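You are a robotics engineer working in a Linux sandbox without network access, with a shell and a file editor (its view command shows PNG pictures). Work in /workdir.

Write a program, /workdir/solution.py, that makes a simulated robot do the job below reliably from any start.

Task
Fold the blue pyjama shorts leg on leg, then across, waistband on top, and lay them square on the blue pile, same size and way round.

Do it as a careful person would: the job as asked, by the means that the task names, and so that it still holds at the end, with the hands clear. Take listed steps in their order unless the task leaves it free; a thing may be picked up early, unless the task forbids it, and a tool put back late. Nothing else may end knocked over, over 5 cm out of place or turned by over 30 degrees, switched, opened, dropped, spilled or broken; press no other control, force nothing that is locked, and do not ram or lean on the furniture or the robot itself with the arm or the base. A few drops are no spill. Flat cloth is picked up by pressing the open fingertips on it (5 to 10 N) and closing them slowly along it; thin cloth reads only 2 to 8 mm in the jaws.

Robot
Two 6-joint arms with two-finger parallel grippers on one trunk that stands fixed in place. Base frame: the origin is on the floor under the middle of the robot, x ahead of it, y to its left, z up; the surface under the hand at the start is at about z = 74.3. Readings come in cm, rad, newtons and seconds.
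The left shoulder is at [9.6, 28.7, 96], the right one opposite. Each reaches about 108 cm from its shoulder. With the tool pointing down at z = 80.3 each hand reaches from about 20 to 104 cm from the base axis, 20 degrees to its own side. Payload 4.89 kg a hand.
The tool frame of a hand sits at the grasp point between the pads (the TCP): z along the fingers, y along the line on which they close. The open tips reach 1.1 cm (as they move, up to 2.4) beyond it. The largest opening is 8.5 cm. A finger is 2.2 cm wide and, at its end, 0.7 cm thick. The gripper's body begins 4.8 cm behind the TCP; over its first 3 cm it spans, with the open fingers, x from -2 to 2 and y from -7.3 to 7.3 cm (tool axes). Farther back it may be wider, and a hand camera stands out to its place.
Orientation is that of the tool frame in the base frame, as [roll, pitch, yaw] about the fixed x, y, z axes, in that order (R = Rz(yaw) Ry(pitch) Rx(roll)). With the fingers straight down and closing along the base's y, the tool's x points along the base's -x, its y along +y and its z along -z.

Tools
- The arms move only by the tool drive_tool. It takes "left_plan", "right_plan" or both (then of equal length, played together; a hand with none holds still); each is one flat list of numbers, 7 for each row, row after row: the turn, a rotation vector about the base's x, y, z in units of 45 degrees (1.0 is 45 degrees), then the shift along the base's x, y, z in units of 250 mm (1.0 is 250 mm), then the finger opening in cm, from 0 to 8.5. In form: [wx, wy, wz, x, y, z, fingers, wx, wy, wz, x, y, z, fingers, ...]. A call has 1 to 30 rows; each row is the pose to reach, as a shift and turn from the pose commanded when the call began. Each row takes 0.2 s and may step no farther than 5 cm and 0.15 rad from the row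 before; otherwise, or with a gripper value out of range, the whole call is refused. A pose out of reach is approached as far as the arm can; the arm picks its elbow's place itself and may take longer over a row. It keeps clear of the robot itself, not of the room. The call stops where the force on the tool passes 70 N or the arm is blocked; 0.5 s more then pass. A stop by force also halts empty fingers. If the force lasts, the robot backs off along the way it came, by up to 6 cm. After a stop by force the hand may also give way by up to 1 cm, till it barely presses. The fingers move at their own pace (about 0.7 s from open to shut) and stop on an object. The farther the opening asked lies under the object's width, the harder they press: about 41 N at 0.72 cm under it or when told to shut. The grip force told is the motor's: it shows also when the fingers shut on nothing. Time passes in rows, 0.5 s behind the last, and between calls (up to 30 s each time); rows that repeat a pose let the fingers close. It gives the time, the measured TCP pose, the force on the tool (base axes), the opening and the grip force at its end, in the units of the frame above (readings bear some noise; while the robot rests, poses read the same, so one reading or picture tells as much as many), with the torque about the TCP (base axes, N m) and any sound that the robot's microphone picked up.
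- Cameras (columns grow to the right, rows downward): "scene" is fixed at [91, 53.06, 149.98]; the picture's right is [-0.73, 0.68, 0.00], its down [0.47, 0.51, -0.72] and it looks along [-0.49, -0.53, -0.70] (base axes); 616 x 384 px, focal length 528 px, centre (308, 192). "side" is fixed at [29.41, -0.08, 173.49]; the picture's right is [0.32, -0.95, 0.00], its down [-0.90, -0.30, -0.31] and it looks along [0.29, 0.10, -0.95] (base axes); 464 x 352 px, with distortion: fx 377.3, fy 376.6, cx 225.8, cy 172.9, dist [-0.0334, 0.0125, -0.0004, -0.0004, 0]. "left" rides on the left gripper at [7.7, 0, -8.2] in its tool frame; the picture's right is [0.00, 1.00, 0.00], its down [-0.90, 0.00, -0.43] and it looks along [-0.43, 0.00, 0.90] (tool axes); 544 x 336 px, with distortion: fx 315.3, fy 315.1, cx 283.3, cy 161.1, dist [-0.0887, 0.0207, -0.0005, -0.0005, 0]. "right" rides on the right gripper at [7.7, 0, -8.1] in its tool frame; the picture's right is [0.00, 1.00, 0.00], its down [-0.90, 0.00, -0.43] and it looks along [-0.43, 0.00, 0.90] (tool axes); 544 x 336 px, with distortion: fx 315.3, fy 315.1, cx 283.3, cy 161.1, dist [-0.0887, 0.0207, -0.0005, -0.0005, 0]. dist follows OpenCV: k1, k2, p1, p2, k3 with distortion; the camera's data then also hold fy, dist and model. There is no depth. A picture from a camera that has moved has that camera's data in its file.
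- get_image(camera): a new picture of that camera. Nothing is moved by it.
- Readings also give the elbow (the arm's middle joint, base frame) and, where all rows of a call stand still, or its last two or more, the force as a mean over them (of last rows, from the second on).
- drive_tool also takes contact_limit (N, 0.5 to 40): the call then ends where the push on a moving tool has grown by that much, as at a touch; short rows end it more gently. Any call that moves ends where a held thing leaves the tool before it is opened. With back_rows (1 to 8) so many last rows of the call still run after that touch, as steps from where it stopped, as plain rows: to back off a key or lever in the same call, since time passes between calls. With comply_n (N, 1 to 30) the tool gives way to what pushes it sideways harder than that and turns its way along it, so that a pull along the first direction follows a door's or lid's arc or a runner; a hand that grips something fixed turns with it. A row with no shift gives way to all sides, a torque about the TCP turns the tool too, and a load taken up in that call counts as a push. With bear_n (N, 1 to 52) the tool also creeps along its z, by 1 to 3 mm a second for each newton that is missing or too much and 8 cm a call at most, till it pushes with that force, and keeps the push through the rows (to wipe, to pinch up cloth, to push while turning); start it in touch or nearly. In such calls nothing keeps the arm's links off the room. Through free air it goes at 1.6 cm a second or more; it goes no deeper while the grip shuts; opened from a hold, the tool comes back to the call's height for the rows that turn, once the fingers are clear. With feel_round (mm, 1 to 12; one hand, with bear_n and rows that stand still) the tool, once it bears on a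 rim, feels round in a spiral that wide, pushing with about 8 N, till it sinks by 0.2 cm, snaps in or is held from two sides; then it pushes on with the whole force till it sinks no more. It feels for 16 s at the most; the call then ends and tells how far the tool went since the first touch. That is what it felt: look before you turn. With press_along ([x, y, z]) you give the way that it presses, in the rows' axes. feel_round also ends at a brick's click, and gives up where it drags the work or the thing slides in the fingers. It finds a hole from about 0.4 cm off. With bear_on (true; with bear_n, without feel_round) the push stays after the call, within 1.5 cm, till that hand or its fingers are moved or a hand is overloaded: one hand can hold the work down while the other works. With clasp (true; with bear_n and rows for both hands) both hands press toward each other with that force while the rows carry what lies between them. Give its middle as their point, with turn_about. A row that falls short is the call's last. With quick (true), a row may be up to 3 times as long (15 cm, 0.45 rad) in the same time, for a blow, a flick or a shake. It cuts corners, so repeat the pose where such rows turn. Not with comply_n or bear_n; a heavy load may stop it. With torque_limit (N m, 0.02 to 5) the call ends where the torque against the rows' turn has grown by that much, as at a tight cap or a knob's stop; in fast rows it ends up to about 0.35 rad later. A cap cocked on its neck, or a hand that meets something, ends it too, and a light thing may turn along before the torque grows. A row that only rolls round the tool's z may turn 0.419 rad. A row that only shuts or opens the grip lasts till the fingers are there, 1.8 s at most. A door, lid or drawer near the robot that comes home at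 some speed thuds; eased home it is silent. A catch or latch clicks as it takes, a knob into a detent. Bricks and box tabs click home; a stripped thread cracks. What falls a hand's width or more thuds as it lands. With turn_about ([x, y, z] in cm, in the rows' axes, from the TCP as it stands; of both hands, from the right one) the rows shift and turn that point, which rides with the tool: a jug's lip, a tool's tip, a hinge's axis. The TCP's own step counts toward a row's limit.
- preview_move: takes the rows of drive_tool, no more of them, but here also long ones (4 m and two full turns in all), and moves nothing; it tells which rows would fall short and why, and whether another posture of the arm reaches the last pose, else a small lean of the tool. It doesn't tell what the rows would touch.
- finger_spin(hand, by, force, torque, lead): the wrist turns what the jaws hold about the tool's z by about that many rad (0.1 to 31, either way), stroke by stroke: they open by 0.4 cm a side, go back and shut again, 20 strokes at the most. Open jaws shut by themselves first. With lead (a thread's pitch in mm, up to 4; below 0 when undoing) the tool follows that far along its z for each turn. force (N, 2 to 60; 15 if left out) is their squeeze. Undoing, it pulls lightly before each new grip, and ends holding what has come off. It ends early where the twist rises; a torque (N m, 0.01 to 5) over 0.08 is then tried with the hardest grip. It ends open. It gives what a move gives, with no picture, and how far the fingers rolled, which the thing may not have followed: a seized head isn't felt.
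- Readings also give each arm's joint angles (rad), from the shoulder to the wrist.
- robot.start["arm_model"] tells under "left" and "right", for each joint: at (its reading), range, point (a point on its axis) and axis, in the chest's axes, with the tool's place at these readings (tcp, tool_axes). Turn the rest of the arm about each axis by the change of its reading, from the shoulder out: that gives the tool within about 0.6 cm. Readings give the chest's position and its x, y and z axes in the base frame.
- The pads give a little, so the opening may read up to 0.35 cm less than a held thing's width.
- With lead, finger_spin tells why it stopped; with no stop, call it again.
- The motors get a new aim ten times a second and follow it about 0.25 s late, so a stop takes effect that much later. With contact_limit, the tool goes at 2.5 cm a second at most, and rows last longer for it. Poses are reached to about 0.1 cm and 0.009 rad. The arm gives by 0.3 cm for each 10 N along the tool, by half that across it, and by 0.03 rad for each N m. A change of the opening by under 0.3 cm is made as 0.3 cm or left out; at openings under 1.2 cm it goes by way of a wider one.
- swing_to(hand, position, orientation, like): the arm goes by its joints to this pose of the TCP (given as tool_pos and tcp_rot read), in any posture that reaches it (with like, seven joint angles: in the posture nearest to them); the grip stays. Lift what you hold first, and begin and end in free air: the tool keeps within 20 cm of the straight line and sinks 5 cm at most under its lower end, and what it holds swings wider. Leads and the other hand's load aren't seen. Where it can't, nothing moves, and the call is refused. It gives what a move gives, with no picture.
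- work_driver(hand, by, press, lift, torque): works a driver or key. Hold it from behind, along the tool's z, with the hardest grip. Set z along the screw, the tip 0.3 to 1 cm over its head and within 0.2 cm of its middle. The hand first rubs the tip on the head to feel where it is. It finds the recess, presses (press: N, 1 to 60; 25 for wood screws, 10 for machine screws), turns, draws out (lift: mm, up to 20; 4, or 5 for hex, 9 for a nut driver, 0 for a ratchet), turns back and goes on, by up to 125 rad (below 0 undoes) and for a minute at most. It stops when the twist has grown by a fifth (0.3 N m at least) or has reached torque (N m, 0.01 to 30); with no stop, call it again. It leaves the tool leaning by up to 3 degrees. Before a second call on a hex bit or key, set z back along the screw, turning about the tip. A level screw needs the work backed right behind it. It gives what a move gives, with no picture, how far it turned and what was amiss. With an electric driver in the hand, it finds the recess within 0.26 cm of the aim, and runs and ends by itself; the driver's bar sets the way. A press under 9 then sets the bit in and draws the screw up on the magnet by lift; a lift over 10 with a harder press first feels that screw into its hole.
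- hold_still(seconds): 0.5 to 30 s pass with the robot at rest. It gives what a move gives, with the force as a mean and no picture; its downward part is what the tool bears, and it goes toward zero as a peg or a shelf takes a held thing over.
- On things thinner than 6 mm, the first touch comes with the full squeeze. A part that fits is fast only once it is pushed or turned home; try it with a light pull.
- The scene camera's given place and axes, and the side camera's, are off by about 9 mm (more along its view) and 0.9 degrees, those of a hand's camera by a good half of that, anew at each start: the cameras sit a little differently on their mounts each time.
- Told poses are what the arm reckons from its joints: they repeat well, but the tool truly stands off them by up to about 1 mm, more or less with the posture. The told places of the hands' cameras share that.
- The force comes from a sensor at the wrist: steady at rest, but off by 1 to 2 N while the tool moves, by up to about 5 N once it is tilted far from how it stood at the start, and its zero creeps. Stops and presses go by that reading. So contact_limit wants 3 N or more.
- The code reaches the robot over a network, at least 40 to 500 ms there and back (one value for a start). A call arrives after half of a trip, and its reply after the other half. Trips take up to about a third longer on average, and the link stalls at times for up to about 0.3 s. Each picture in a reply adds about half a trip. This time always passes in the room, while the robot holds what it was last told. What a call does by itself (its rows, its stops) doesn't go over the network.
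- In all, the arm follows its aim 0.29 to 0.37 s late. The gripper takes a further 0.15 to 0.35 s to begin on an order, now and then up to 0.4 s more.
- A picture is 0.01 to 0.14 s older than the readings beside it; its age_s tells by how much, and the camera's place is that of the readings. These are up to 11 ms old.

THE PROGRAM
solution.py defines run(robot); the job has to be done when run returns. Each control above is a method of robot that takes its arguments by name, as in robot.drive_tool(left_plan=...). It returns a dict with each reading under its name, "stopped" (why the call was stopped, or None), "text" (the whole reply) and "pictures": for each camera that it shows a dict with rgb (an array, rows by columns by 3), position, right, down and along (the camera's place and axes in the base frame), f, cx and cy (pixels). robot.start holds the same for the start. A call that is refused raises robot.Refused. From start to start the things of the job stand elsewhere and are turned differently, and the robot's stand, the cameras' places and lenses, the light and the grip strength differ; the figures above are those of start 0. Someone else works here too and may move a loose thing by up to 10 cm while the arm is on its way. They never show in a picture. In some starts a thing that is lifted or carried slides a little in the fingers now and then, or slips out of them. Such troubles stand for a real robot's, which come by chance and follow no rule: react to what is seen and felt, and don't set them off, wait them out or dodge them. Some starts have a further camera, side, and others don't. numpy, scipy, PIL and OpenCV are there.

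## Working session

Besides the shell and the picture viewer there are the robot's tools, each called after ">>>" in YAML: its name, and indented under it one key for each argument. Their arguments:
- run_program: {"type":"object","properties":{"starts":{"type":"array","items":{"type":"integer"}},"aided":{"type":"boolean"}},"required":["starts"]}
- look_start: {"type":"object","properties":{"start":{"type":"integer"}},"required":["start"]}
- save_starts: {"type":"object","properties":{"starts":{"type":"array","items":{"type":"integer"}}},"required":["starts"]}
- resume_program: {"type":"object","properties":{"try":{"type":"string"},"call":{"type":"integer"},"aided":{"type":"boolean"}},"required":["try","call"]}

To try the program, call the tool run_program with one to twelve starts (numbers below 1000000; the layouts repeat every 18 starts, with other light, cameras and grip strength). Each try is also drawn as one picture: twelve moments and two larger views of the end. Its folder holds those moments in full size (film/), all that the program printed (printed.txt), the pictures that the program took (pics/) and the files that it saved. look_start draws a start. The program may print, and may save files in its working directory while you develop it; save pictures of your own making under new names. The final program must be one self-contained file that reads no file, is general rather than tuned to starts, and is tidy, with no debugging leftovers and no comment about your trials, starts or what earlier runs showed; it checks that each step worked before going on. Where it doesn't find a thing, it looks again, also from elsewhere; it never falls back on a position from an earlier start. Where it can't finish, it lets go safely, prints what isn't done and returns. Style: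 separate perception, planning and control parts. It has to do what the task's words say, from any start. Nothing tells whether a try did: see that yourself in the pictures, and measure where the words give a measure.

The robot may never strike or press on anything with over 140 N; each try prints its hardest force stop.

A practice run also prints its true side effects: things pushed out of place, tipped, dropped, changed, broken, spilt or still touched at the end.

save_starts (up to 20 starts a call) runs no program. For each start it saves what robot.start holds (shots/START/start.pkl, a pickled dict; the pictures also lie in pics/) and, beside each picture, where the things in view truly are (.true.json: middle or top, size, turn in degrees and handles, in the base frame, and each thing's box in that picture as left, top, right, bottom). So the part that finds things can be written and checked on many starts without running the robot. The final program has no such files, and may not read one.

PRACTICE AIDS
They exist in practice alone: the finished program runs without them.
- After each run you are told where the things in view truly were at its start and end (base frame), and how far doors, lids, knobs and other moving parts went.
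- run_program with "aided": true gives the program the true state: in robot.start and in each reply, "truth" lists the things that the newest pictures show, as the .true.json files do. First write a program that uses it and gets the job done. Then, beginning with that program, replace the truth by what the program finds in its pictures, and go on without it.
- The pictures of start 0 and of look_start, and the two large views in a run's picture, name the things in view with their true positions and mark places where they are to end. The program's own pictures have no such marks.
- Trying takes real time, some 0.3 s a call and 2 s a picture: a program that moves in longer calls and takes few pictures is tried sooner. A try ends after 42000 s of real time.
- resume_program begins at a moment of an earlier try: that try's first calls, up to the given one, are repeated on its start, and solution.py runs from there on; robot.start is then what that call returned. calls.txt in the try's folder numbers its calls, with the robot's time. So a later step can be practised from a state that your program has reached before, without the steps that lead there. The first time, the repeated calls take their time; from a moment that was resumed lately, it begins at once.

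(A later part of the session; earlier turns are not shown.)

```bash
cd /workdir && ls dev && wc -l dev/src/* solution.py
```

```text
base.py
chain.py
core.py
dry.py
e1.py
e10.py
e11.py
e12.py
e13.py
e14.py
e2.py
e3.py
e4.py
e5.py
e6.py
e7.py
e8.py
e9.py
ed.py
hook.py
lay.pkl
lg.py
lib.py
lib2.py
m.jpg
m.py
m1.jpg
mk.py
mkr.py
o.py
ort.py
p.py
raw.py
scene0.jpg
scene1.jpg
sd.py
sheet.py
side0.jpg
side1.jpg
src
src_009
src_011
src_029
t1.py
t2.py
t3.py
t4.py
t5.py
t6.py
t7.py
t8.py
tail.py
truths.py
vis.py
why.py
x.py
x2.py
   160 dev/src/1_model.py
   288 dev/src/2_perception.py
   194 dev/src/3_planning.py
   140 dev/src/4_control.py
   284 dev/src/5_task.py
  1135 solution.py
  2201 total
```

>>> run_program:
  starts: [0,2,4,6,7,12,13,14,16,17,1,15]
  aided: true

```text
start 0: the program ran to its end; ended at 175 s after 99 calls; force stops 0; side effects: none; picture: runs/030_start0/film.png
truly, at the start (base frame, cm): blue pyjama shorts middle [48.9, 14.0, 76.9], its own corners (two of the hem, then the upper outer ends) [[50.7, 21.9, 74.4], [53.6, 4.5, 74.4], [48.3, 15.0, 76.4], [51.1, 16.3, 77.1]], the middle of its top edge [52.1, 21.6, 76.7], 21% lying open; folded pyjama shorts middle [54.9, -26.2, 76.7], turned -105.0 degrees; folded pyjama shorts middle [53.5, -25.0, 75.1], turned -107.0 degrees; snake plant middle [91.6, 62.7, 99.3], turned -82.0 degrees
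truly, at the end (base frame, cm): blue pyjama shorts middle [54.4, 25.2, 75.0], its own corners (two of the hem, then the upper outer ends) [[42.4, 53.0, 74.4], [25.5, 9.9, 75.0], [69.5, 0.6, 75.5], [82.1, 35.3, 75.9]], the middle of its top edge [76.7, 17.3, 74.5], 84% lying open; folded pyjama shorts middle [54.9, -26.2, 76.7], turned -105.0 degrees; folded pyjama shorts middle [53.5, -25.0, 75.1], turned -107.0 degrees
Setback('the arms have no room for the next move')

start 2: the program ran to its end; ended at 230 s after 106 calls; force stops 0; side effects: pyjama shorts is still touched; picture: runs/030_start2/film.png
truly, at the start (base frame, cm): blue pyjama shorts middle [44.9, -0.8, 75.9], its own corners (two of the hem, then the upper outer ends) [[47.2, 7.0, 73.5], [49.1, -10.6, 73.5], [44.4, 0.2, 75.4], [47.3, 1.4, 76.1]], the middle of its top edge [48.5, 6.6, 75.8], 21% lying open; folded pyjama shorts middle [58.6, -39.9, 75.7], turned -78.0 degrees; folded pyjama shorts middle [57.0, -39.7, 74.1], turned -80.0 degrees
truly, at the end (base frame, cm): blue pyjama shorts middle [50.9, 12.1, 74.0], its own corners (two of the hem, then the upper outer ends) [[29.4, 37.3, 73.5], [25.6, -9.6, 75.1], [72.9, -3.7, 75.2], [75.0, 25.6, 74.4]], the middle of its top edge [73.5, 10.4, 77.1], 81% lying open
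Setback('the centre line was missed')

start 4: the program ran to its end; ended at 246 s after 135 calls; force stops 0; side effects: none; picture: runs/030_start4/film.png
truly, at the start (base frame, cm): blue pyjama shorts middle [72.8, 13.1, 76.6], its own corners (two of the hem, then the upper outer ends) [[75.2, 20.8, 74.1], [76.9, 3.3, 74.1], [72.3, 14.1, 76.1], [75.2, 15.3, 76.8]], the middle of its top edge [76.5, 20.5, 76.4], 21% lying open; folded pyjama shorts middle [81.9, -30.1, 76.4], turned -74.0 degrees
truly, at the end (base frame, cm): blue pyjama shorts middle [79.0, -29.3, 78.4], its own corners (two of the hem, then the upper outer ends) [[91.5, -38.7, 77.3], [89.8, -42.8, 78.1], [93.9, -29.2, 81.7], [94.4, -27.7, 78.2]], the middle of its top edge [89.5, -14.1, 77.9], 31% lying open; folded pyjama shorts middle [81.9, -30.1, 76.4], turned -74.0 degrees; folded pyjama shorts middle [79.7, -29.6, 74.8], turned -77.0 degrees; succulent middle [112.3, -56.0, 79.2], turned -104.0 degrees

start 6: the program ran to its end; ended at 136 s after 79 calls; force stops 0; side effects: pyjama shorts is still touched; picture: runs/030_start6/film.png
truly, at the start (base frame, cm): blue pyjama shorts middle [67.6, -5.0, 75.7], its own corners (two of the hem, then the upper outer ends) [[71.8, 1.9, 73.2], [69.1, -15.5, 73.2], [67.3, -3.8, 75.1], [70.5, -3.5, 75.8]], the middle of its top edge [73.0, 1.2, 75.5], 21% lying open; folded pyjama shorts middle [74.6, -47.4, 75.5], turned -77.0 degrees; folded pyjama shorts middle [72.6, -47.0, 73.8], turned -80.0 degrees
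truly, at the end (base frame, cm): blue pyjama shorts middle [49.7, 6.0, 104.0], its own corners (two of the hem, then the upper outer ends) [[48.2, 38.0, 120.4], [44.3, -26.8, 121.3], [51.6, -6.1, 82.8], [51.0, 20.5, 82.7]], the middle of its top edge [45.8, 7.8, 83.7], 20% lying open
Setback('the arms have no room for the next move')

start 7: the program ran to its end; ended at 283 s after 138 calls; force stops 0; side effects: pyjama shorts is still touched; picture: runs/030_start7/film.png
truly, at the start (base frame, cm): blue pyjama shorts middle [48.3, 8.0, 77.1], its own corners (two of the hem, then the upper outer ends) [[50.1, 15.9, 74.6], [53.0, -1.5, 74.6], [47.6, 9.1, 76.6], [50.5, 10.4, 77.3]], the middle of its top edge [51.4, 15.6, 76.9], 21% lying open; folded pyjama shorts middle [45.2, -29.6, 76.9], turned -98.0 degrees; folded pyjama shorts middle [43.2, -29.2, 75.2], turned -101.0 degrees
truly, at the end (base frame, cm): blue pyjama shorts middle [65.7, 17.5, 78.1], its own corners (two of the hem, then the upper outer ends) [[64.7, -8.5, 93.8], [64.0, 38.7, 74.6], [59.2, 32.1, 74.8], [50.5, 11.4, 75.3]], the middle of its top edge [54.1, 22.5, 75.1], 39% lying open; folded pyjama shorts middle [45.2, -29.6, 76.9], turned -98.0 degrees; folded pyjama shorts middle [43.2, -29.2, 75.2], turned -101.0 degrees
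Setback('the shorts would not spread')

start 12: the program ran to its end; ended at 138 s after 74 calls; force stops 0; side effects: pyjama shorts is still touched; picture: runs/030_start12/film.png
truly, at the start (base frame, cm): blue pyjama shorts middle [72.2, 4.9, 76.2], its own corners (two of the hem, then the upper outer ends) [[76.2, 11.9, 73.7], [73.9, -5.6, 73.7], [71.9, 6.0, 75.7], [75.0, 6.4, 76.4]], the middle of its top edge [77.4, 11.2, 76.0], 21% lying open; folded pyjama shorts middle [81.1, -31.4, 76.0], turned -84.0 degrees; folded pyjama shorts middle [79.2, -31.8, 74.4], turned -87.0 degrees
truly, at the end (base frame, cm): blue pyjama shorts middle [53.8, 16.1, 104.6], its own corners (two of the hem, then the upper outer ends) [[48.3, 48.6, 121.6], [52.5, -16.6, 121.6], [57.2, 4.6, 84.1], [53.7, 28.1, 82.2]], the middle of its top edge [52.5, 17.2, 84.4], 19% lying open
Setback('the arms have no room for the next move')

start 13: the program ran to its end; ended at 244 s after 137 calls; force stops 0; side effects: none; picture: runs/030_start13/film.png
truly, at the start (base frame, cm): blue pyjama shorts middle [43.0, 5.4, 75.8], its own corners (two of the hem, then the upper outer ends) [[45.9, 13.0, 73.3], [46.4, -4.6, 73.3], [42.6, 6.5, 75.3], [45.6, 7.4, 76.0]], the middle of its top edge [47.2, 12.5, 75.6], 21% lying open; folded pyjama shorts middle [49.0, -33.8, 75.6], turned -83.0 degrees; folded pyjama shorts middle [47.2, -33.7, 73.9], turned -86.0 degrees
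truly, at the end (base frame, cm): blue pyjama shorts middle [46.8, -31.0, 77.5], its own corners (two of the hem, then the upper outer ends) [[57.6, -44.7, 76.8], [52.7, -43.7, 76.5], [61.9, -34.0, 79.4], [62.1, -31.5, 76.8]], the middle of its top edge [59.4, -16.6, 77.6], 31% lying open; folded pyjama shorts middle [49.0, -33.8, 75.6], turned -83.0 degrees; folded pyjama shorts middle [47.2, -33.7, 73.9], turned -86.0 degrees

start 14: the program ran to its end; ended at 245 s after 139 calls; force stops 0; side effects: none; picture: runs/030_start14/film.png
truly, at the start (base frame, cm): blue pyjama shorts middle [53.2, 1.9, 76.6], its own corners (two of the hem, then the upper outer ends) [[55.8, 9.6, 74.1], [57.0, -8.0, 74.2], [52.7, 3.0, 76.1], [55.7, 4.0, 76.8]], the middle of its top edge [57.1, 9.2, 76.5], 21% lying open; folded pyjama shorts middle [63.7, -37.6, 76.4], turned -60.0 degrees; folded pyjama shorts middle [61.0, -37.2, 74.8], turned -63.0 degrees
truly, at the end (base frame, cm): blue pyjama shorts middle [60.7, -36.3, 78.3], its own corners (two of the hem, then the upper outer ends) [[74.9, -43.7, 78.6], [71.0, -49.6, 77.5], [75.9, -32.6, 80.1], [75.5, -32.7, 77.4]], the middle of its top edge [67.2, -18.1, 77.8], 31% lying open; folded pyjama shorts middle [63.7, -37.6, 76.4], turned -60.0 degrees; folded pyjama shorts middle [61.0, -37.2, 74.8], turned -63.0 degrees

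start 16: the program ran to its end; ended at 301 s after 137 calls; force stops 0; side effects: none; picture: runs/030_start16/film.png
truly, at the start (base frame, cm): blue pyjama shorts middle [60.5, 29.6, 76.2], its own corners (two of the hem, then the upper outer ends) [[63.9, 36.9, 73.7], [63.2, 19.3, 73.7], [60.1, 30.7, 75.7], [63.2, 31.4, 76.4]], the middle of its top edge [65.2, 36.3, 76.0], 21% lying open; folded pyjama shorts middle [70.8, -6.0, 76.0], turned -104.0 degrees; folded pyjama shorts middle [69.5, -4.8, 74.3], turned -106.0 degrees
truly, at the end (base frame, cm): blue pyjama shorts middle [69.4, -6.1, 78.1], its own corners (two of the hem, then the upper outer ends) [[71.2, -22.2, 76.6], [75.6, -21.7, 76.5], [79.5, -12.4, 80.8], [85.3, -11.7, 77.0]], the middle of its top edge [85.2, 1.2, 78.8], 31% lying open; folded pyjama shorts middle [70.8, -6.0, 76.0], turned -104.0 degrees; folded pyjama shorts middle [69.5, -4.8, 74.3], turned -106.0 degrees

start 17: the program ran to its end; ended at 278 s after 149 calls; force stops 0; side effects: none; picture: runs/030_start17/film.png
truly, at the start (base frame, cm): blue pyjama shorts middle [74.1, 1.3, 76.8], its own corners (two of the hem, then the upper outer ends) [[78.1, 8.3, 74.3], [75.7, -9.2, 74.3], [73.8, 2.4, 76.2], [76.9, 2.9, 76.9]], the middle of its top edge [79.3, 7.6, 76.6], 21% lying open; folded pyjama shorts middle [80.2, -40.3, 76.6], turned -98.0 degrees; folded pyjama shorts middle [78.2, -39.8, 74.9], turned -101.0 degrees
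truly, at the end (base frame, cm): blue pyjama shorts middle [73.5, -37.2, 79.3], its own corners (two of the hem, then the upper outer ends) [[80.4, -50.2, 77.6], [76.0, -55.3, 77.2], [86.2, -43.5, 78.0], [85.6, -38.7, 77.5]], the middle of its top edge [86.4, -25.3, 79.6], 27% lying open; folded pyjama shorts middle [80.2, -40.3, 76.6], turned -98.0 degrees; folded pyjama shorts middle [78.2, -39.8, 74.9], turned -101.0 degrees

start 1: the program ran to its end; ended at 105 s after 55 calls; force stops 0; side effects: pyjama shorts is still touched; picture: runs/030_start1/film.png
truly, at the start (base frame, cm): blue pyjama shorts middle [50.6, 8.8, 77.1], its own corners (two of the hem, then the upper outer ends) [[52.7, 16.6, 74.6], [55.0, -0.9, 74.6], [50.0, 9.8, 76.6], [52.9, 11.0, 77.3]], the middle of its top edge [54.0, 16.2, 76.9], 21% lying open; folded pyjama shorts middle [59.5, -31.2, 76.9], turned -112.0 degrees; folded pyjama shorts middle [58.8, -29.5, 75.2], turned -115.0 degrees
truly, at the end (base frame, cm): blue pyjama shorts middle [46.2, 31.6, 81.0], its own corners (two of the hem, then the upper outer ends) [[44.6, 20.2, 74.6], [43.2, 5.8, 105.6], [60.4, 34.6, 75.0], [55.3, 50.5, 78.0]], the middle of its top edge [49.4, 47.5, 75.4], 31% lying open
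Setback('there is no cloth in the left hand')

start 15: the program ran to its end; ended at 155 s after 93 calls; force stops 0; side effects: none; picture: runs/030_start15/film.png
truly, at the start (base frame, cm): blue pyjama shorts middle [56.0, 6.6, 76.9], its own corners (two of the hem, then the upper outer ends) [[60.3, 13.4, 74.5], [57.4, -3.9, 74.5], [55.8, 7.7, 76.4], [58.9, 8.1, 77.1]], the middle of its top edge [61.5, 12.7, 76.8], 21% lying open; folded pyjama shorts middle [64.6, -38.2, 76.7], turned -74.0 degrees; folded pyjama shorts middle [62.6, -37.9, 75.1], turned -76.0 degrees
truly, at the end (base frame, cm): blue pyjama shorts middle [55.3, 14.7, 75.4], its own corners (two of the hem, then the upper outer ends) [[42.7, 37.3, 74.5], [35.9, -4.3, 73.6], [62.1, -8.6, 75.4], [82.4, 22.7, 76.5]], the middle of its top edge [74.5, 6.0, 74.6], 64% lying open; folded pyjama shorts middle [64.6, -38.2, 76.7], turned -74.0 degrees; folded pyjama shorts middle [62.6, -37.9, 75.1], turned -76.0 degrees
Setback('the legs would not lie side by side')
```

```bash
cd /workdir/dev && cat src/1_model.py src/2_perception.py
```

```text
"""Fold the pyjama shorts leg on leg, then across, and lay them on the pile.

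Lengths are in cm, angles in degrees, forces in newtons; places are in the base frame.
"""
from dataclasses import dataclass
from itertools import product

import cv2
import numpy as np
from scipy.optimize import least_squares
from scipy.spatial import cKDTree
from scipy.spatial.transform import Rotation

HANDS = ("left", "right")
OTHER = {"left": "right", "right": "left"}
SIDE = {"left": 1, "right": -1}


class Setback(Exception):
    """A step did not have the effect that it should have had."""


# ======================================================================================
# Geometry, and models of the garment and the robot
# ======================================================================================

def unit(v):
    return v / np.linalg.norm(v, axis=-1, keepdims=True)


def distance(p, q):
    return np.linalg.norm(np.subtract(p, q), axis=-1)


def toward(angle):
    return np.array([np.cos(np.radians(angle)), np.sin(np.radians(angle))])


def bearing(v):
    return np.degrees(np.arctan2(v[1], v[0]))


def wrap(angle, about=0.0):
    return (angle - about + 180) % 360 - 180 + about


@dataclass
class Frame:
    """A place and a heading on the table. Its axes are 'ahead' and 'left'."""
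    origin: np.ndarray
    heading: float

    @property
    def axes(self):
        return np.array([toward(self.heading), toward(self.heading + 90)])

    def world(self, points):
        return self.origin + np.asarray(points) @ self.axes

    def local(self, points):
        return (points - self.origin) @ self.axes.T

    def moved(self, ahead, left=0.0, turn=0.0):
        return Frame(self.world((ahead, left)), self.heading + turn)

    def blend(self, other, share):
        return Frame(self.origin + share * (other.origin - self.origin),
                     self.heading + share * wrap(other.heading - self.heading))


def trace(polygon, spacing=0.2):
    """Evenly spaced points round a polygon."""
    return np.vstack([np.linspace(p, q, int(distance(p, q) / spacing) + 1, endpoint=False)
                      for p, q in zip(polygon, np.roll(polygon, -1, axis=0))])


# Outlines of the shorts, from the corner where the waistband meets the lengthwise fold.
# 'Ahead' points from the hems to the waistband.
HALVED = np.array([(0, 0), (0, -19), (-4, -19), (-15, -24), (-26.7, -27.3), (-46.5, -29.5),
                   (-48, -5), (-29, 0)])
FOLDED = np.array([(0, 0), (-0.2, -19.1), (-4, -19.2), (-7.2, -21), (-7.1, -28.7), (-8.4, -30.3),
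                   (-23.5, -29), (-27, -27.4), (-27.5, -25), (-26.6, 0.2)])

# A pose is an array: the point between the fingertips, the yaw (at 0 the camera is on the
# robot's side of the hand), the lean (where the fingers point, as a level vector in degrees)
# and the opening.
XY, Z, TIP, YAW, LEAN, GAP = slice(0, 2), 2, slice(0, 3), 3, slice(4, 6), 6
OPEN = 8.5
DOWN = np.diag([-1.0, 1.0, -1.0])
CAMERA = np.array([7.7, 0.0, -8.2])
ARM_BASE = {hand: np.array([6.0, 42.0 * SIDE[hand], 96.0]) for hand in HANDS}
UPPER_ARM, FOREARM, WRIST_OFFSET, WRIST_LINK, TOOL_LENGTH = 42.5, 39.2, 13.4, 10.0, 24.2


def pose(xy, z, yaw, lean=(0, 0), gap=0.0):
    return np.array([*xy, z, yaw, *lean, gap], float)


def shifted(old, by=(0, 0), up=0.0, gap=None):
    return pose(old[XY] + by, old[Z] + up, old[YAW], old[LEAN], old[GAP] if gap is None else gap)


def tip_reach(gap):
    """How far the fingertips stand beyond the TCP; they swing on a parallel linkage."""
    return np.sqrt(5.7 ** 2 - (gap / 2 - 0.6) ** 2) - 3.3


def lean_matrix(lean):
    return Rotation.from_rotvec(lean @ [[0, -1, 0], [1, 0, 0]], degrees=True).as_matrix()


def tool_frame(poses):
    """TCP and tool axes of one pose or of many."""
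    yaw = Rotation.from_rotvec(poses[..., YAW, None] * [0, 0, 1], degrees=True).as_matrix()
    axes = lean_matrix(poses[..., LEAN]) @ yaw @ DOWN
    return poses[..., TIP] - axes[..., 2] * tip_reach(poses[..., GAP, None]), axes


def arm_bearing(hand, xy):
    """Direction of the plane in which an arm bends when its wrist is over xy."""
    way = (xy - ARM_BASE[hand][XY]).T
    return bearing(way) + SIDE[hand] * np.degrees(np.arcsin(np.minimum(1, WRIST_OFFSET / np.hypot(*way))))


def pose_of_tool(hand, tcp, axes, gap):
    fingers = axes[:, 2]
    lean = toward(bearing(fingers)) * np.degrees(np.arccos(np.clip(-fingers[Z], -1, 1)))
    yaw = bearing(-(lean_matrix(lean).T @ axes)[:, 0])
    tip = tcp + fingers * tip_reach(gap)
    return pose(tip[XY], tip[Z], wrap(yaw, arm_bearing(hand, tip[XY])), lean, gap)


class Posture:
    """An arm at a series of poses: its stretch, its wrist roll, and its body as balls."""

    def __init__(self, hand, poses):
        tcp, axes = tool_frame(np.atleast_2d(poses))
        base, fingers, up = ARM_BASE[hand], axes[..., 2], np.array([0.0, 0.0, 1.0])
        wrist = tcp - TOOL_LENGTH * fingers
        out = np.c_[toward(arm_bearing(hand, wrist[:, XY])).T, np.zeros(len(wrist))]
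        outboard = SIDE[hand] * np.cross(up, out)
        link = SIDE[hand] * unit(np.cross(fingers, outboard))
        knuckle = wrist - WRIST_LINK * link
        cuff = knuckle + WRIST_OFFSET * outboard
        self.stretch = distance(cuff, base)
        self.roll = np.degrees(np.arctan2((link * axes[..., 1]).sum(1), -(link * axes[..., 0]).sum(1)))
        bend = (UPPER_ARM ** 2 + self.stretch ** 2 - FOREARM ** 2) / (2 * UPPER_ARM * self.stretch)
        rise = np.arcsin((cuff - base)[:, Z] / self.stretch) + np.arccos(np.clip(bend, -1, 1))
        elbow = base + UPPER_ARM * (np.cos(rise)[:, None] * out + np.sin(rise)[:, None] * up)
        camera = tcp + axes @ CAMERA
        links = [(base - WRIST_OFFSET * outboard, elbow - WRIST_OFFSET * outboard, 6.0, 9),
                 (elbow - (WRIST_OFFSET + 2) * outboard, elbow, 6.0, 4),
                 (elbow, cuff, 5.0, 9),
                 (cuff + 2 * outboard, knuckle, 4.5, 4),
                 (knuckle - 2 * link, wrist, 4.5, 4),
                 (wrist - 2 * fingers, tcp - 9 * fingers, 4.5, 5),
                 (tcp + axes @ [0, -5, -6], tcp + axes @ [0, 5, -6], 2.5, 4),
                 (camera, camera - 2 * fingers, 3.0, 2)]
        self.balls = np.concatenate([np.linspace(p, q, n, axis=1) for p, q, _, n in links], axis=1)
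        self.radii = np.concatenate([np.full(n, radius) for _, _, radius, n in links])


# ======================================================================================
# Perception
# ======================================================================================

def disc(radius):
    return cv2.getStructuringElement(cv2.MORPH_ELLIPSE, (2 * radius + 1, 2 * radius + 1))


def grid(low, high, cell):
    x, y = np.meshgrid(np.arange(low[0], high[0], cell), np.arange(low[1], high[1], cell),
                       indexing="ij")
    return np.dstack([x, y])


class View:
    """A picture from a hand camera: where it shows cloth, and where the robot is in the way."""

    def __init__(self, picture, hand, poses, mount):
        self.lens = np.array([[picture["f"], 0, picture["cx"]],
                              [0, picture.get("fy", picture["f"]), picture["cy"]], [0, 0, 1]], float)
        self.distortion = np.array(picture.get("dist", np.zeros(5)), float)
        self.told_eye = np.array(picture["position"], float)
        self.told_axes = np.column_stack([picture[k] for k in ("right", "down", "along")])
        self.correct(mount)
        self.hand = hand
        rgb = cv2.GaussianBlur(picture["rgb"].astype(np.float32), (0, 0), 0.8)
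        pale = rgb[rgb[..., 0] >= np.percentile(rgb[..., 0], 90)]
        self.rgb = rgb / np.median(pale, axis=0)
        red, blue = self.rgb[..., 0], self.rgb[..., 2]
        self.cloth = cv2.morphologyEx(np.uint8(blue - red > 0.16 * (blue + red + 0.05)),
                                      cv2.MORPH_OPEN, disc(1))
        self.clear = self._clear_of_robot(hand, poses, doubt=0.4 if mount.any() else 0.8)

    def correct(self, mount):
        """Allow for the camera's shift and turn on its mount."""
        self.eye = self.told_eye + self.told_axes @ mount[:3]
        self.axes = self.told_axes @ Rotation.from_rotvec(mount[3:], degrees=True).as_matrix()

    def _clear_of_robot(self, hand, poses, doubt):
        clear = np.zeros_like(self.cloth)
        clear[2:-2, 2:-2] = 1
        tcp, axes = tool_frame(poses[hand])
        gap = poses[hand][GAP]
        for side in (1, -1):
            finger = [(x, side * (gap / 2 + y), z)
                      for z, half, thick in ((tip_reach(gap) + doubt, 1.1, 1.0), (-5, 1.8, 3.2))
                      for x in (-half - doubt, half + doubt) for y in (-doubt, thick + doubt)]
            pixels = self.project(tcp + finger @ axes.T)
            cv2.fillConvexPoly(clear, cv2.convexHull(pixels.astype(np.int32)), 0)
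        arm = Posture(OTHER[hand], poses[OTHER[hand]])
        shell = unit(np.array([d for d in product((-1.0, 0, 1), repeat=3) if any(d)]))
        for ball, radius in zip(arm.balls[0], arm.radii + 1):
            if (ball - self.eye) @ self.axes[:, 2] > radius + 3:
                pixels = self.project(ball + radius * shell)
                cv2.fillConvexPoly(clear, cv2.convexHull(pixels.astype(np.int32)), 0)
        return clear

    def project(self, points):
        seen = (points - self.eye) @ self.axes
        x, y = np.moveaxis(np.clip(seen[..., :2] / np.maximum(seen[..., 2:], 1e-3), -2, 2), -1, 0)
        k1, k2, p1, p2, k3 = self.distortion
        r = x * x + y * y
        gain = 1 + r * (k1 + r * (k2 + r * k3))
        bent = np.stack([x * gain + 2 * p1 * x * y + p2 * (r + 2 * x * x),
                         y * gain + 2 * p2 * x * y + p1 * (r + 2 * y * y)], axis=-1)
        return bent * self.lens.diagonal()[:2] + self.lens[:2, 2]

    def sample(self, image, places, z):
        """The image's values at a grid of places on the level z."""
        pixels = self.project(np.dstack([places, np.full(places.shape[:2], z)]))
        return cv2.remap(np.float32(image), np.float32(pixels), None, cv2.INTER_LINEAR)

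    def edge_rays(self):
        """Rays in the camera's axes to the visible edges of cloth."""
        edge = self.cloth - cv2.erode(self.cloth, disc(1))
        rows, columns = np.nonzero(edge & cv2.erode(self.clear, disc(2)))
        if len(rows) < 50:
            return np.empty((0, 3))
        flat = cv2.undistortPoints(np.float64(np.c_[columns, rows])[:, None], self.lens, self.distortion)
        return np.c_[flat[:, 0], np.ones(len(flat))]

    def locate(self, rays, z):
        rays = rays @ self.axes.T
        return self.eye[XY] + rays[:, XY] * (z - self.eye[Z]) / rays[:, Z, None]


def estimate_mount(groups, z):
    """A camera's error on its mount. The views of a group share their eye, so they must agree."""
    groups = [[(view, view.edge_rays()) for view in group] for group in groups]
    pairs = [(a, b) for group in groups for a, b in product(group, group)
             if a is not b and len(a[1]) and len(b[1])]
    mount = np.zeros(6)

    def misfit(trial, matches):
        errors = [trial / 0.5]
        for view, rays, other, other_rays, normals in matches:
            view.correct(trial)
            other.correct(trial)
            errors.append(3 * ((view.locate(rays, z) - other.locate(other_rays, z)) * normals).sum(1))
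        return np.concatenate(errors)

    for gate in (2.5, 1.5, 0.8, 0.4, 0.25):
        matches = []
        for (view, rays), (other, other_rays) in pairs:
            view.correct(mount)
            other.correct(mount)
            points, edge = view.locate(rays[::4], z), other.locate(other_rays, z)
            gaps, near = cKDTree(edge).query(points, k=12)
            shared = other.sample(other.clear, points[None], z)[0] > 0.9
            good = shared & (gaps[:, 0] < gate)
            if good.sum() < 0.4 * shared.sum() - 5:
                raise Setback("the pictures for the calibration disagree")
            spread = edge[near[good]] - edge[near[good]].mean(1, keepdims=True)
            normals = np.linalg.eigh(spread.transpose(0, 2, 1) @ spread)[1][..., 0]
            matches.append((view, rays[::4][good], other, other_rays[near[good, 0]], normals))
        mount = least_squares(misfit, mount, args=(matches,)).x
    return mount


@dataclass
class Corner:
    tip: np.ndarray
    inward: float       # bearing of the bisector
    angle: float        # between the two edges

    def inset(self, depth):
        return self.tip + depth * toward(self.inward)


@dataclass
class Patch:
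    """A connected piece of cloth as seen from above."""
    points: np.ndarray  # fill it, one to a cell
    edge: np.ndarray    # those on its visible outline
    whole: bool         # no part of the outline is hidden
    CELL = 0.2

    @property
    def area(self):
        return len(self.points) * self.CELL ** 2

    @property
    def middle(self):
        return self.points.mean(0)

    def corner(self, outward, near=None, within=14):
        """The corner that stands out farthest along a bearing."""
        points = self.points if near is None else self.points[distance(self.points, near) < within]
        if len(points) == 0:
            raise Setback("the corner is not where it was")
        for _ in range(2):
            extent = points @ toward(outward)
            tip = points[(extent > extent.max() - 0.3) & (distance(points, points[extent.argmax()]) < 2)].mean(0)
            around = self.points[distance(self.points, tip) < 6]
            outward = bearing(tip - around.mean(0))
            points = around[distance(around, tip) < 3]
        return Corner(tip, wrap(outward + 180), 360 * len(around) * self.CELL ** 2 / (np.pi * 6 ** 2))


def find_patches(views, z, middle, radius, without=None):
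    """The pieces of cloth round a place, largest first; a polygon may be left out."""
    low = np.asarray(middle) - radius
    places = grid(low, low + 2 * np.asarray(radius), Patch.CELL)
    votes, weights = np.zeros(places.shape[:2]), np.zeros(places.shape[:2])
    for view in views:
        cloth, clear = np.moveaxis(view.sample(np.dstack([view.cloth, view.clear]), places, z), -1, 0)
        slant = distance(places, view.eye[XY]) / (view.eye[Z] - z)
        weight = (clear > 0.99) / (0.1 + slant ** 2) ** 2
        votes += weight * cloth
        weights += weight
    mask = np.uint8(votes > weights / 2)
    if without is not None:
        cv2.fillPoly(mask, [np.int32((without - low)[:, ::-1] / Patch.CELL)], 0)
    mask = cv2.morphologyEx(mask, cv2.MORPH_OPEN, disc(1))
    hidden = cv2.dilate(np.uint8(weights == 0), disc(2), borderType=cv2.BORDER_CONSTANT, borderValue=1)
    patches = []
    for contour in cv2.findContours(mask, cv2.RETR_EXTERNAL, cv2.CHAIN_APPROX_NONE)[0]:
        if cv2.contourArea(contour) * Patch.CELL ** 2 > 20:
            inside = cv2.drawContours(np.zeros_like(mask), [contour], 0, 1, cv2.FILLED) & mask
            rim = contour[:, 0, 1], contour[:, 0, 0]
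            seen = hidden[rim] == 0
            patches.append(Patch(places[inside > 0], places[rim][seen], seen.mean() > 0.98))
    return sorted(patches, key=lambda patch: -patch.area)


def fit_outline(outline, patch, headings=range(0, 360, 30)):
    """The frame that lays a model outline best on a patch, and the mean gap that remains."""
    model, edge = trace(outline, 0.7), cKDTree(patch.edge)
    fits = []
    for heading in headings:
        frame = Frame(np.zeros(2), heading)
        frame.origin = patch.middle - frame.world(model.mean(0))
        for scale in np.geomspace(6, 0.5, 30):
            gaps, near = edge.query(frame.world(model))
            weight = 1 / (1 + (gaps / scale) ** 2)
            centre, target = (np.average(p, axis=0, weights=weight) for p in (model, patch.edge[near]))
            m = (weight * (model - centre).T) @ (patch.edge[near] - target)
            frame = Frame(np.zeros(2), bearing([m[0, 0] + m[1, 1], m[0, 1] - m[1, 0]]))
            frame.origin = target - frame.world(centre)
        fits.append((frame, np.minimum(gaps, 3).mean()))
    return min(fits, key=lambda fit: fit[1])


def find_waistband(shorts, heading):
    """The frame at the top of the open shorts' line of symmetry, or None if no waistband lies there."""
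    frame, outline = Frame(shorts.middle, heading), cKDTree(shorts.edge)
    along = frame.local(shorts.edge)[:, 0]
    rim = shorts.edge[along > along.max() - 12][::3]

    def misfit(axis):
        return np.minimum(outline.query(axis.world(axis.local(rim) * (1, -1)))[0], 1.5).mean()

    axis = min((frame.moved(along.max(), left, turn)
                for left, turn in product(np.arange(-6, 6, 0.25), np.arange(-15, 16, 1.5))), key=misfit)
    along, across = axis.local(shorts.points).T
    top = along[np.abs(across) < 3].max()
    upper, lower = (np.ptp(across[along > top - depth]) for depth in (3.5, 8))
    log("waist", misfit(axis), upper, lower)
    return axis.moved(top) if misfit(axis) < 0.9 and upper > 21 and 33 < lower < 48 else None


def find_inner_hems(shorts, waist):
    """The inner corners of the parted legs' hems, or None unless both stand out below the crotch."""
    along, across = waist.local(shorts.points).T
    crotch = along[np.abs(across) < 2].min()
    corners = {}
    for hand in HANDS:
        side = SIDE[hand] * across
        depth = np.where((side > 4) & (side < 24), crotch - along - 0.15 * (side - 15), 0)
        corners[hand] = shorts.corner(waist.heading + 180, shorts.points[depth.argmax()], within=3)
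        log("inner", depth.max(), waist.local(corners[hand].tip), wrap(corners[hand].inward - waist.heading), corners[hand].angle)
        if waist.local(corners[hand].tip)[0] > crotch - 2.5 or corners[hand].angle > 155:
            return None
    return corners


def find_joined_hems(shorts, joint):
    """Where those corners lie once they have been put down on either side of a frame."""
    local = joint.local(shorts.points)
    tips = {}
    for hand in HANDS:
        near = local[(SIDE[hand] * local[:, 1] > 0) & (np.abs(local).max(1) < 8)]
        if len(near) == 0:
            raise Setback(f"the {hand} hem is not where it was put")
        tips[hand] = near[(near @ (1, 0.5 * SIDE[hand])).argmin()]
    return tips


def find_table_edges(views, z, inside):
    """The table's front edge as a frame that points across the table, and the table's depth."""
    places = grid((5, inside[1] - 50), (150, inside[1] + 50), 0.5)
    front, back = [], []
    for view in views:
        usable = view.clear & (1 - cv2.dilate(view.cloth, disc(14)))
        shade, seen = np.moveaxis(view.sample(np.dstack([view.rgb[..., 2], usable]), places, z), -1, 0)
        step = np.abs(np.log((shade[4:] + 0.02) / (shade[:-4] + 0.02))) > 0.2
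        step &= (seen[4:] > 0.99) & (seen[:-4] > 0.99)
        for column in range(places.shape[1]):
            hits = places[2:-2, column][step[:, column]]
            front.extend(hits[hits[:, 0] < inside[0]][-1:] - [1, 0])
            back.extend(hits[hits[:, 0] > inside[0]][:1] + [1, 0])
    if min(len(front), len(back)) < 60:
        raise Setback("the table's edges are not in view")

    def best_line(points, heading):
        offsets = np.sort(np.array(points) @ toward(heading))
        counts = np.searchsorted(offsets, offsets + 1.5) - np.arange(len(offsets))
        return counts.max(), heading, offsets[counts.argmax() + counts.max() // 2]

    _, heading, offset = max(best_line(front, heading) for heading in np.arange(-30, 30, 0.5))
    return Frame(offset * toward(heading), heading), best_line(back, heading)[2] - offset


def find_plants(views, z, front, depth):
    """Places on the table above which every view that covers them shows leaves."""
    places = front.world(grid((0, -110), (depth, 130), 1.0))
    free = np.zeros(places.shape[:2], bool)
    leafy = {hand: free.copy() for hand in HANDS}
    for view in views:
        red, green, blue = np.moveaxis(cv2.blur(view.rgb, (5, 5)), -1, 0)
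        leaves = np.uint8((green > 1.25 * blue) & (green > red) & (blue < 0.3))
        leaves = cv2.dilate(cv2.morphologyEx(leaves, cv2.MORPH_OPEN, disc(1)), disc(6))
        hit, seen = np.moveaxis(view.sample(np.dstack([leaves, view.clear]), places, z + 20), -1, 0)
        leafy[view.hand] |= (seen > 0.99) & (hit > 0.5)
        free |= (seen > 0.99) & (hit < 0.5)
    return places[leafy["left"] & leafy["right"] & ~free]
```

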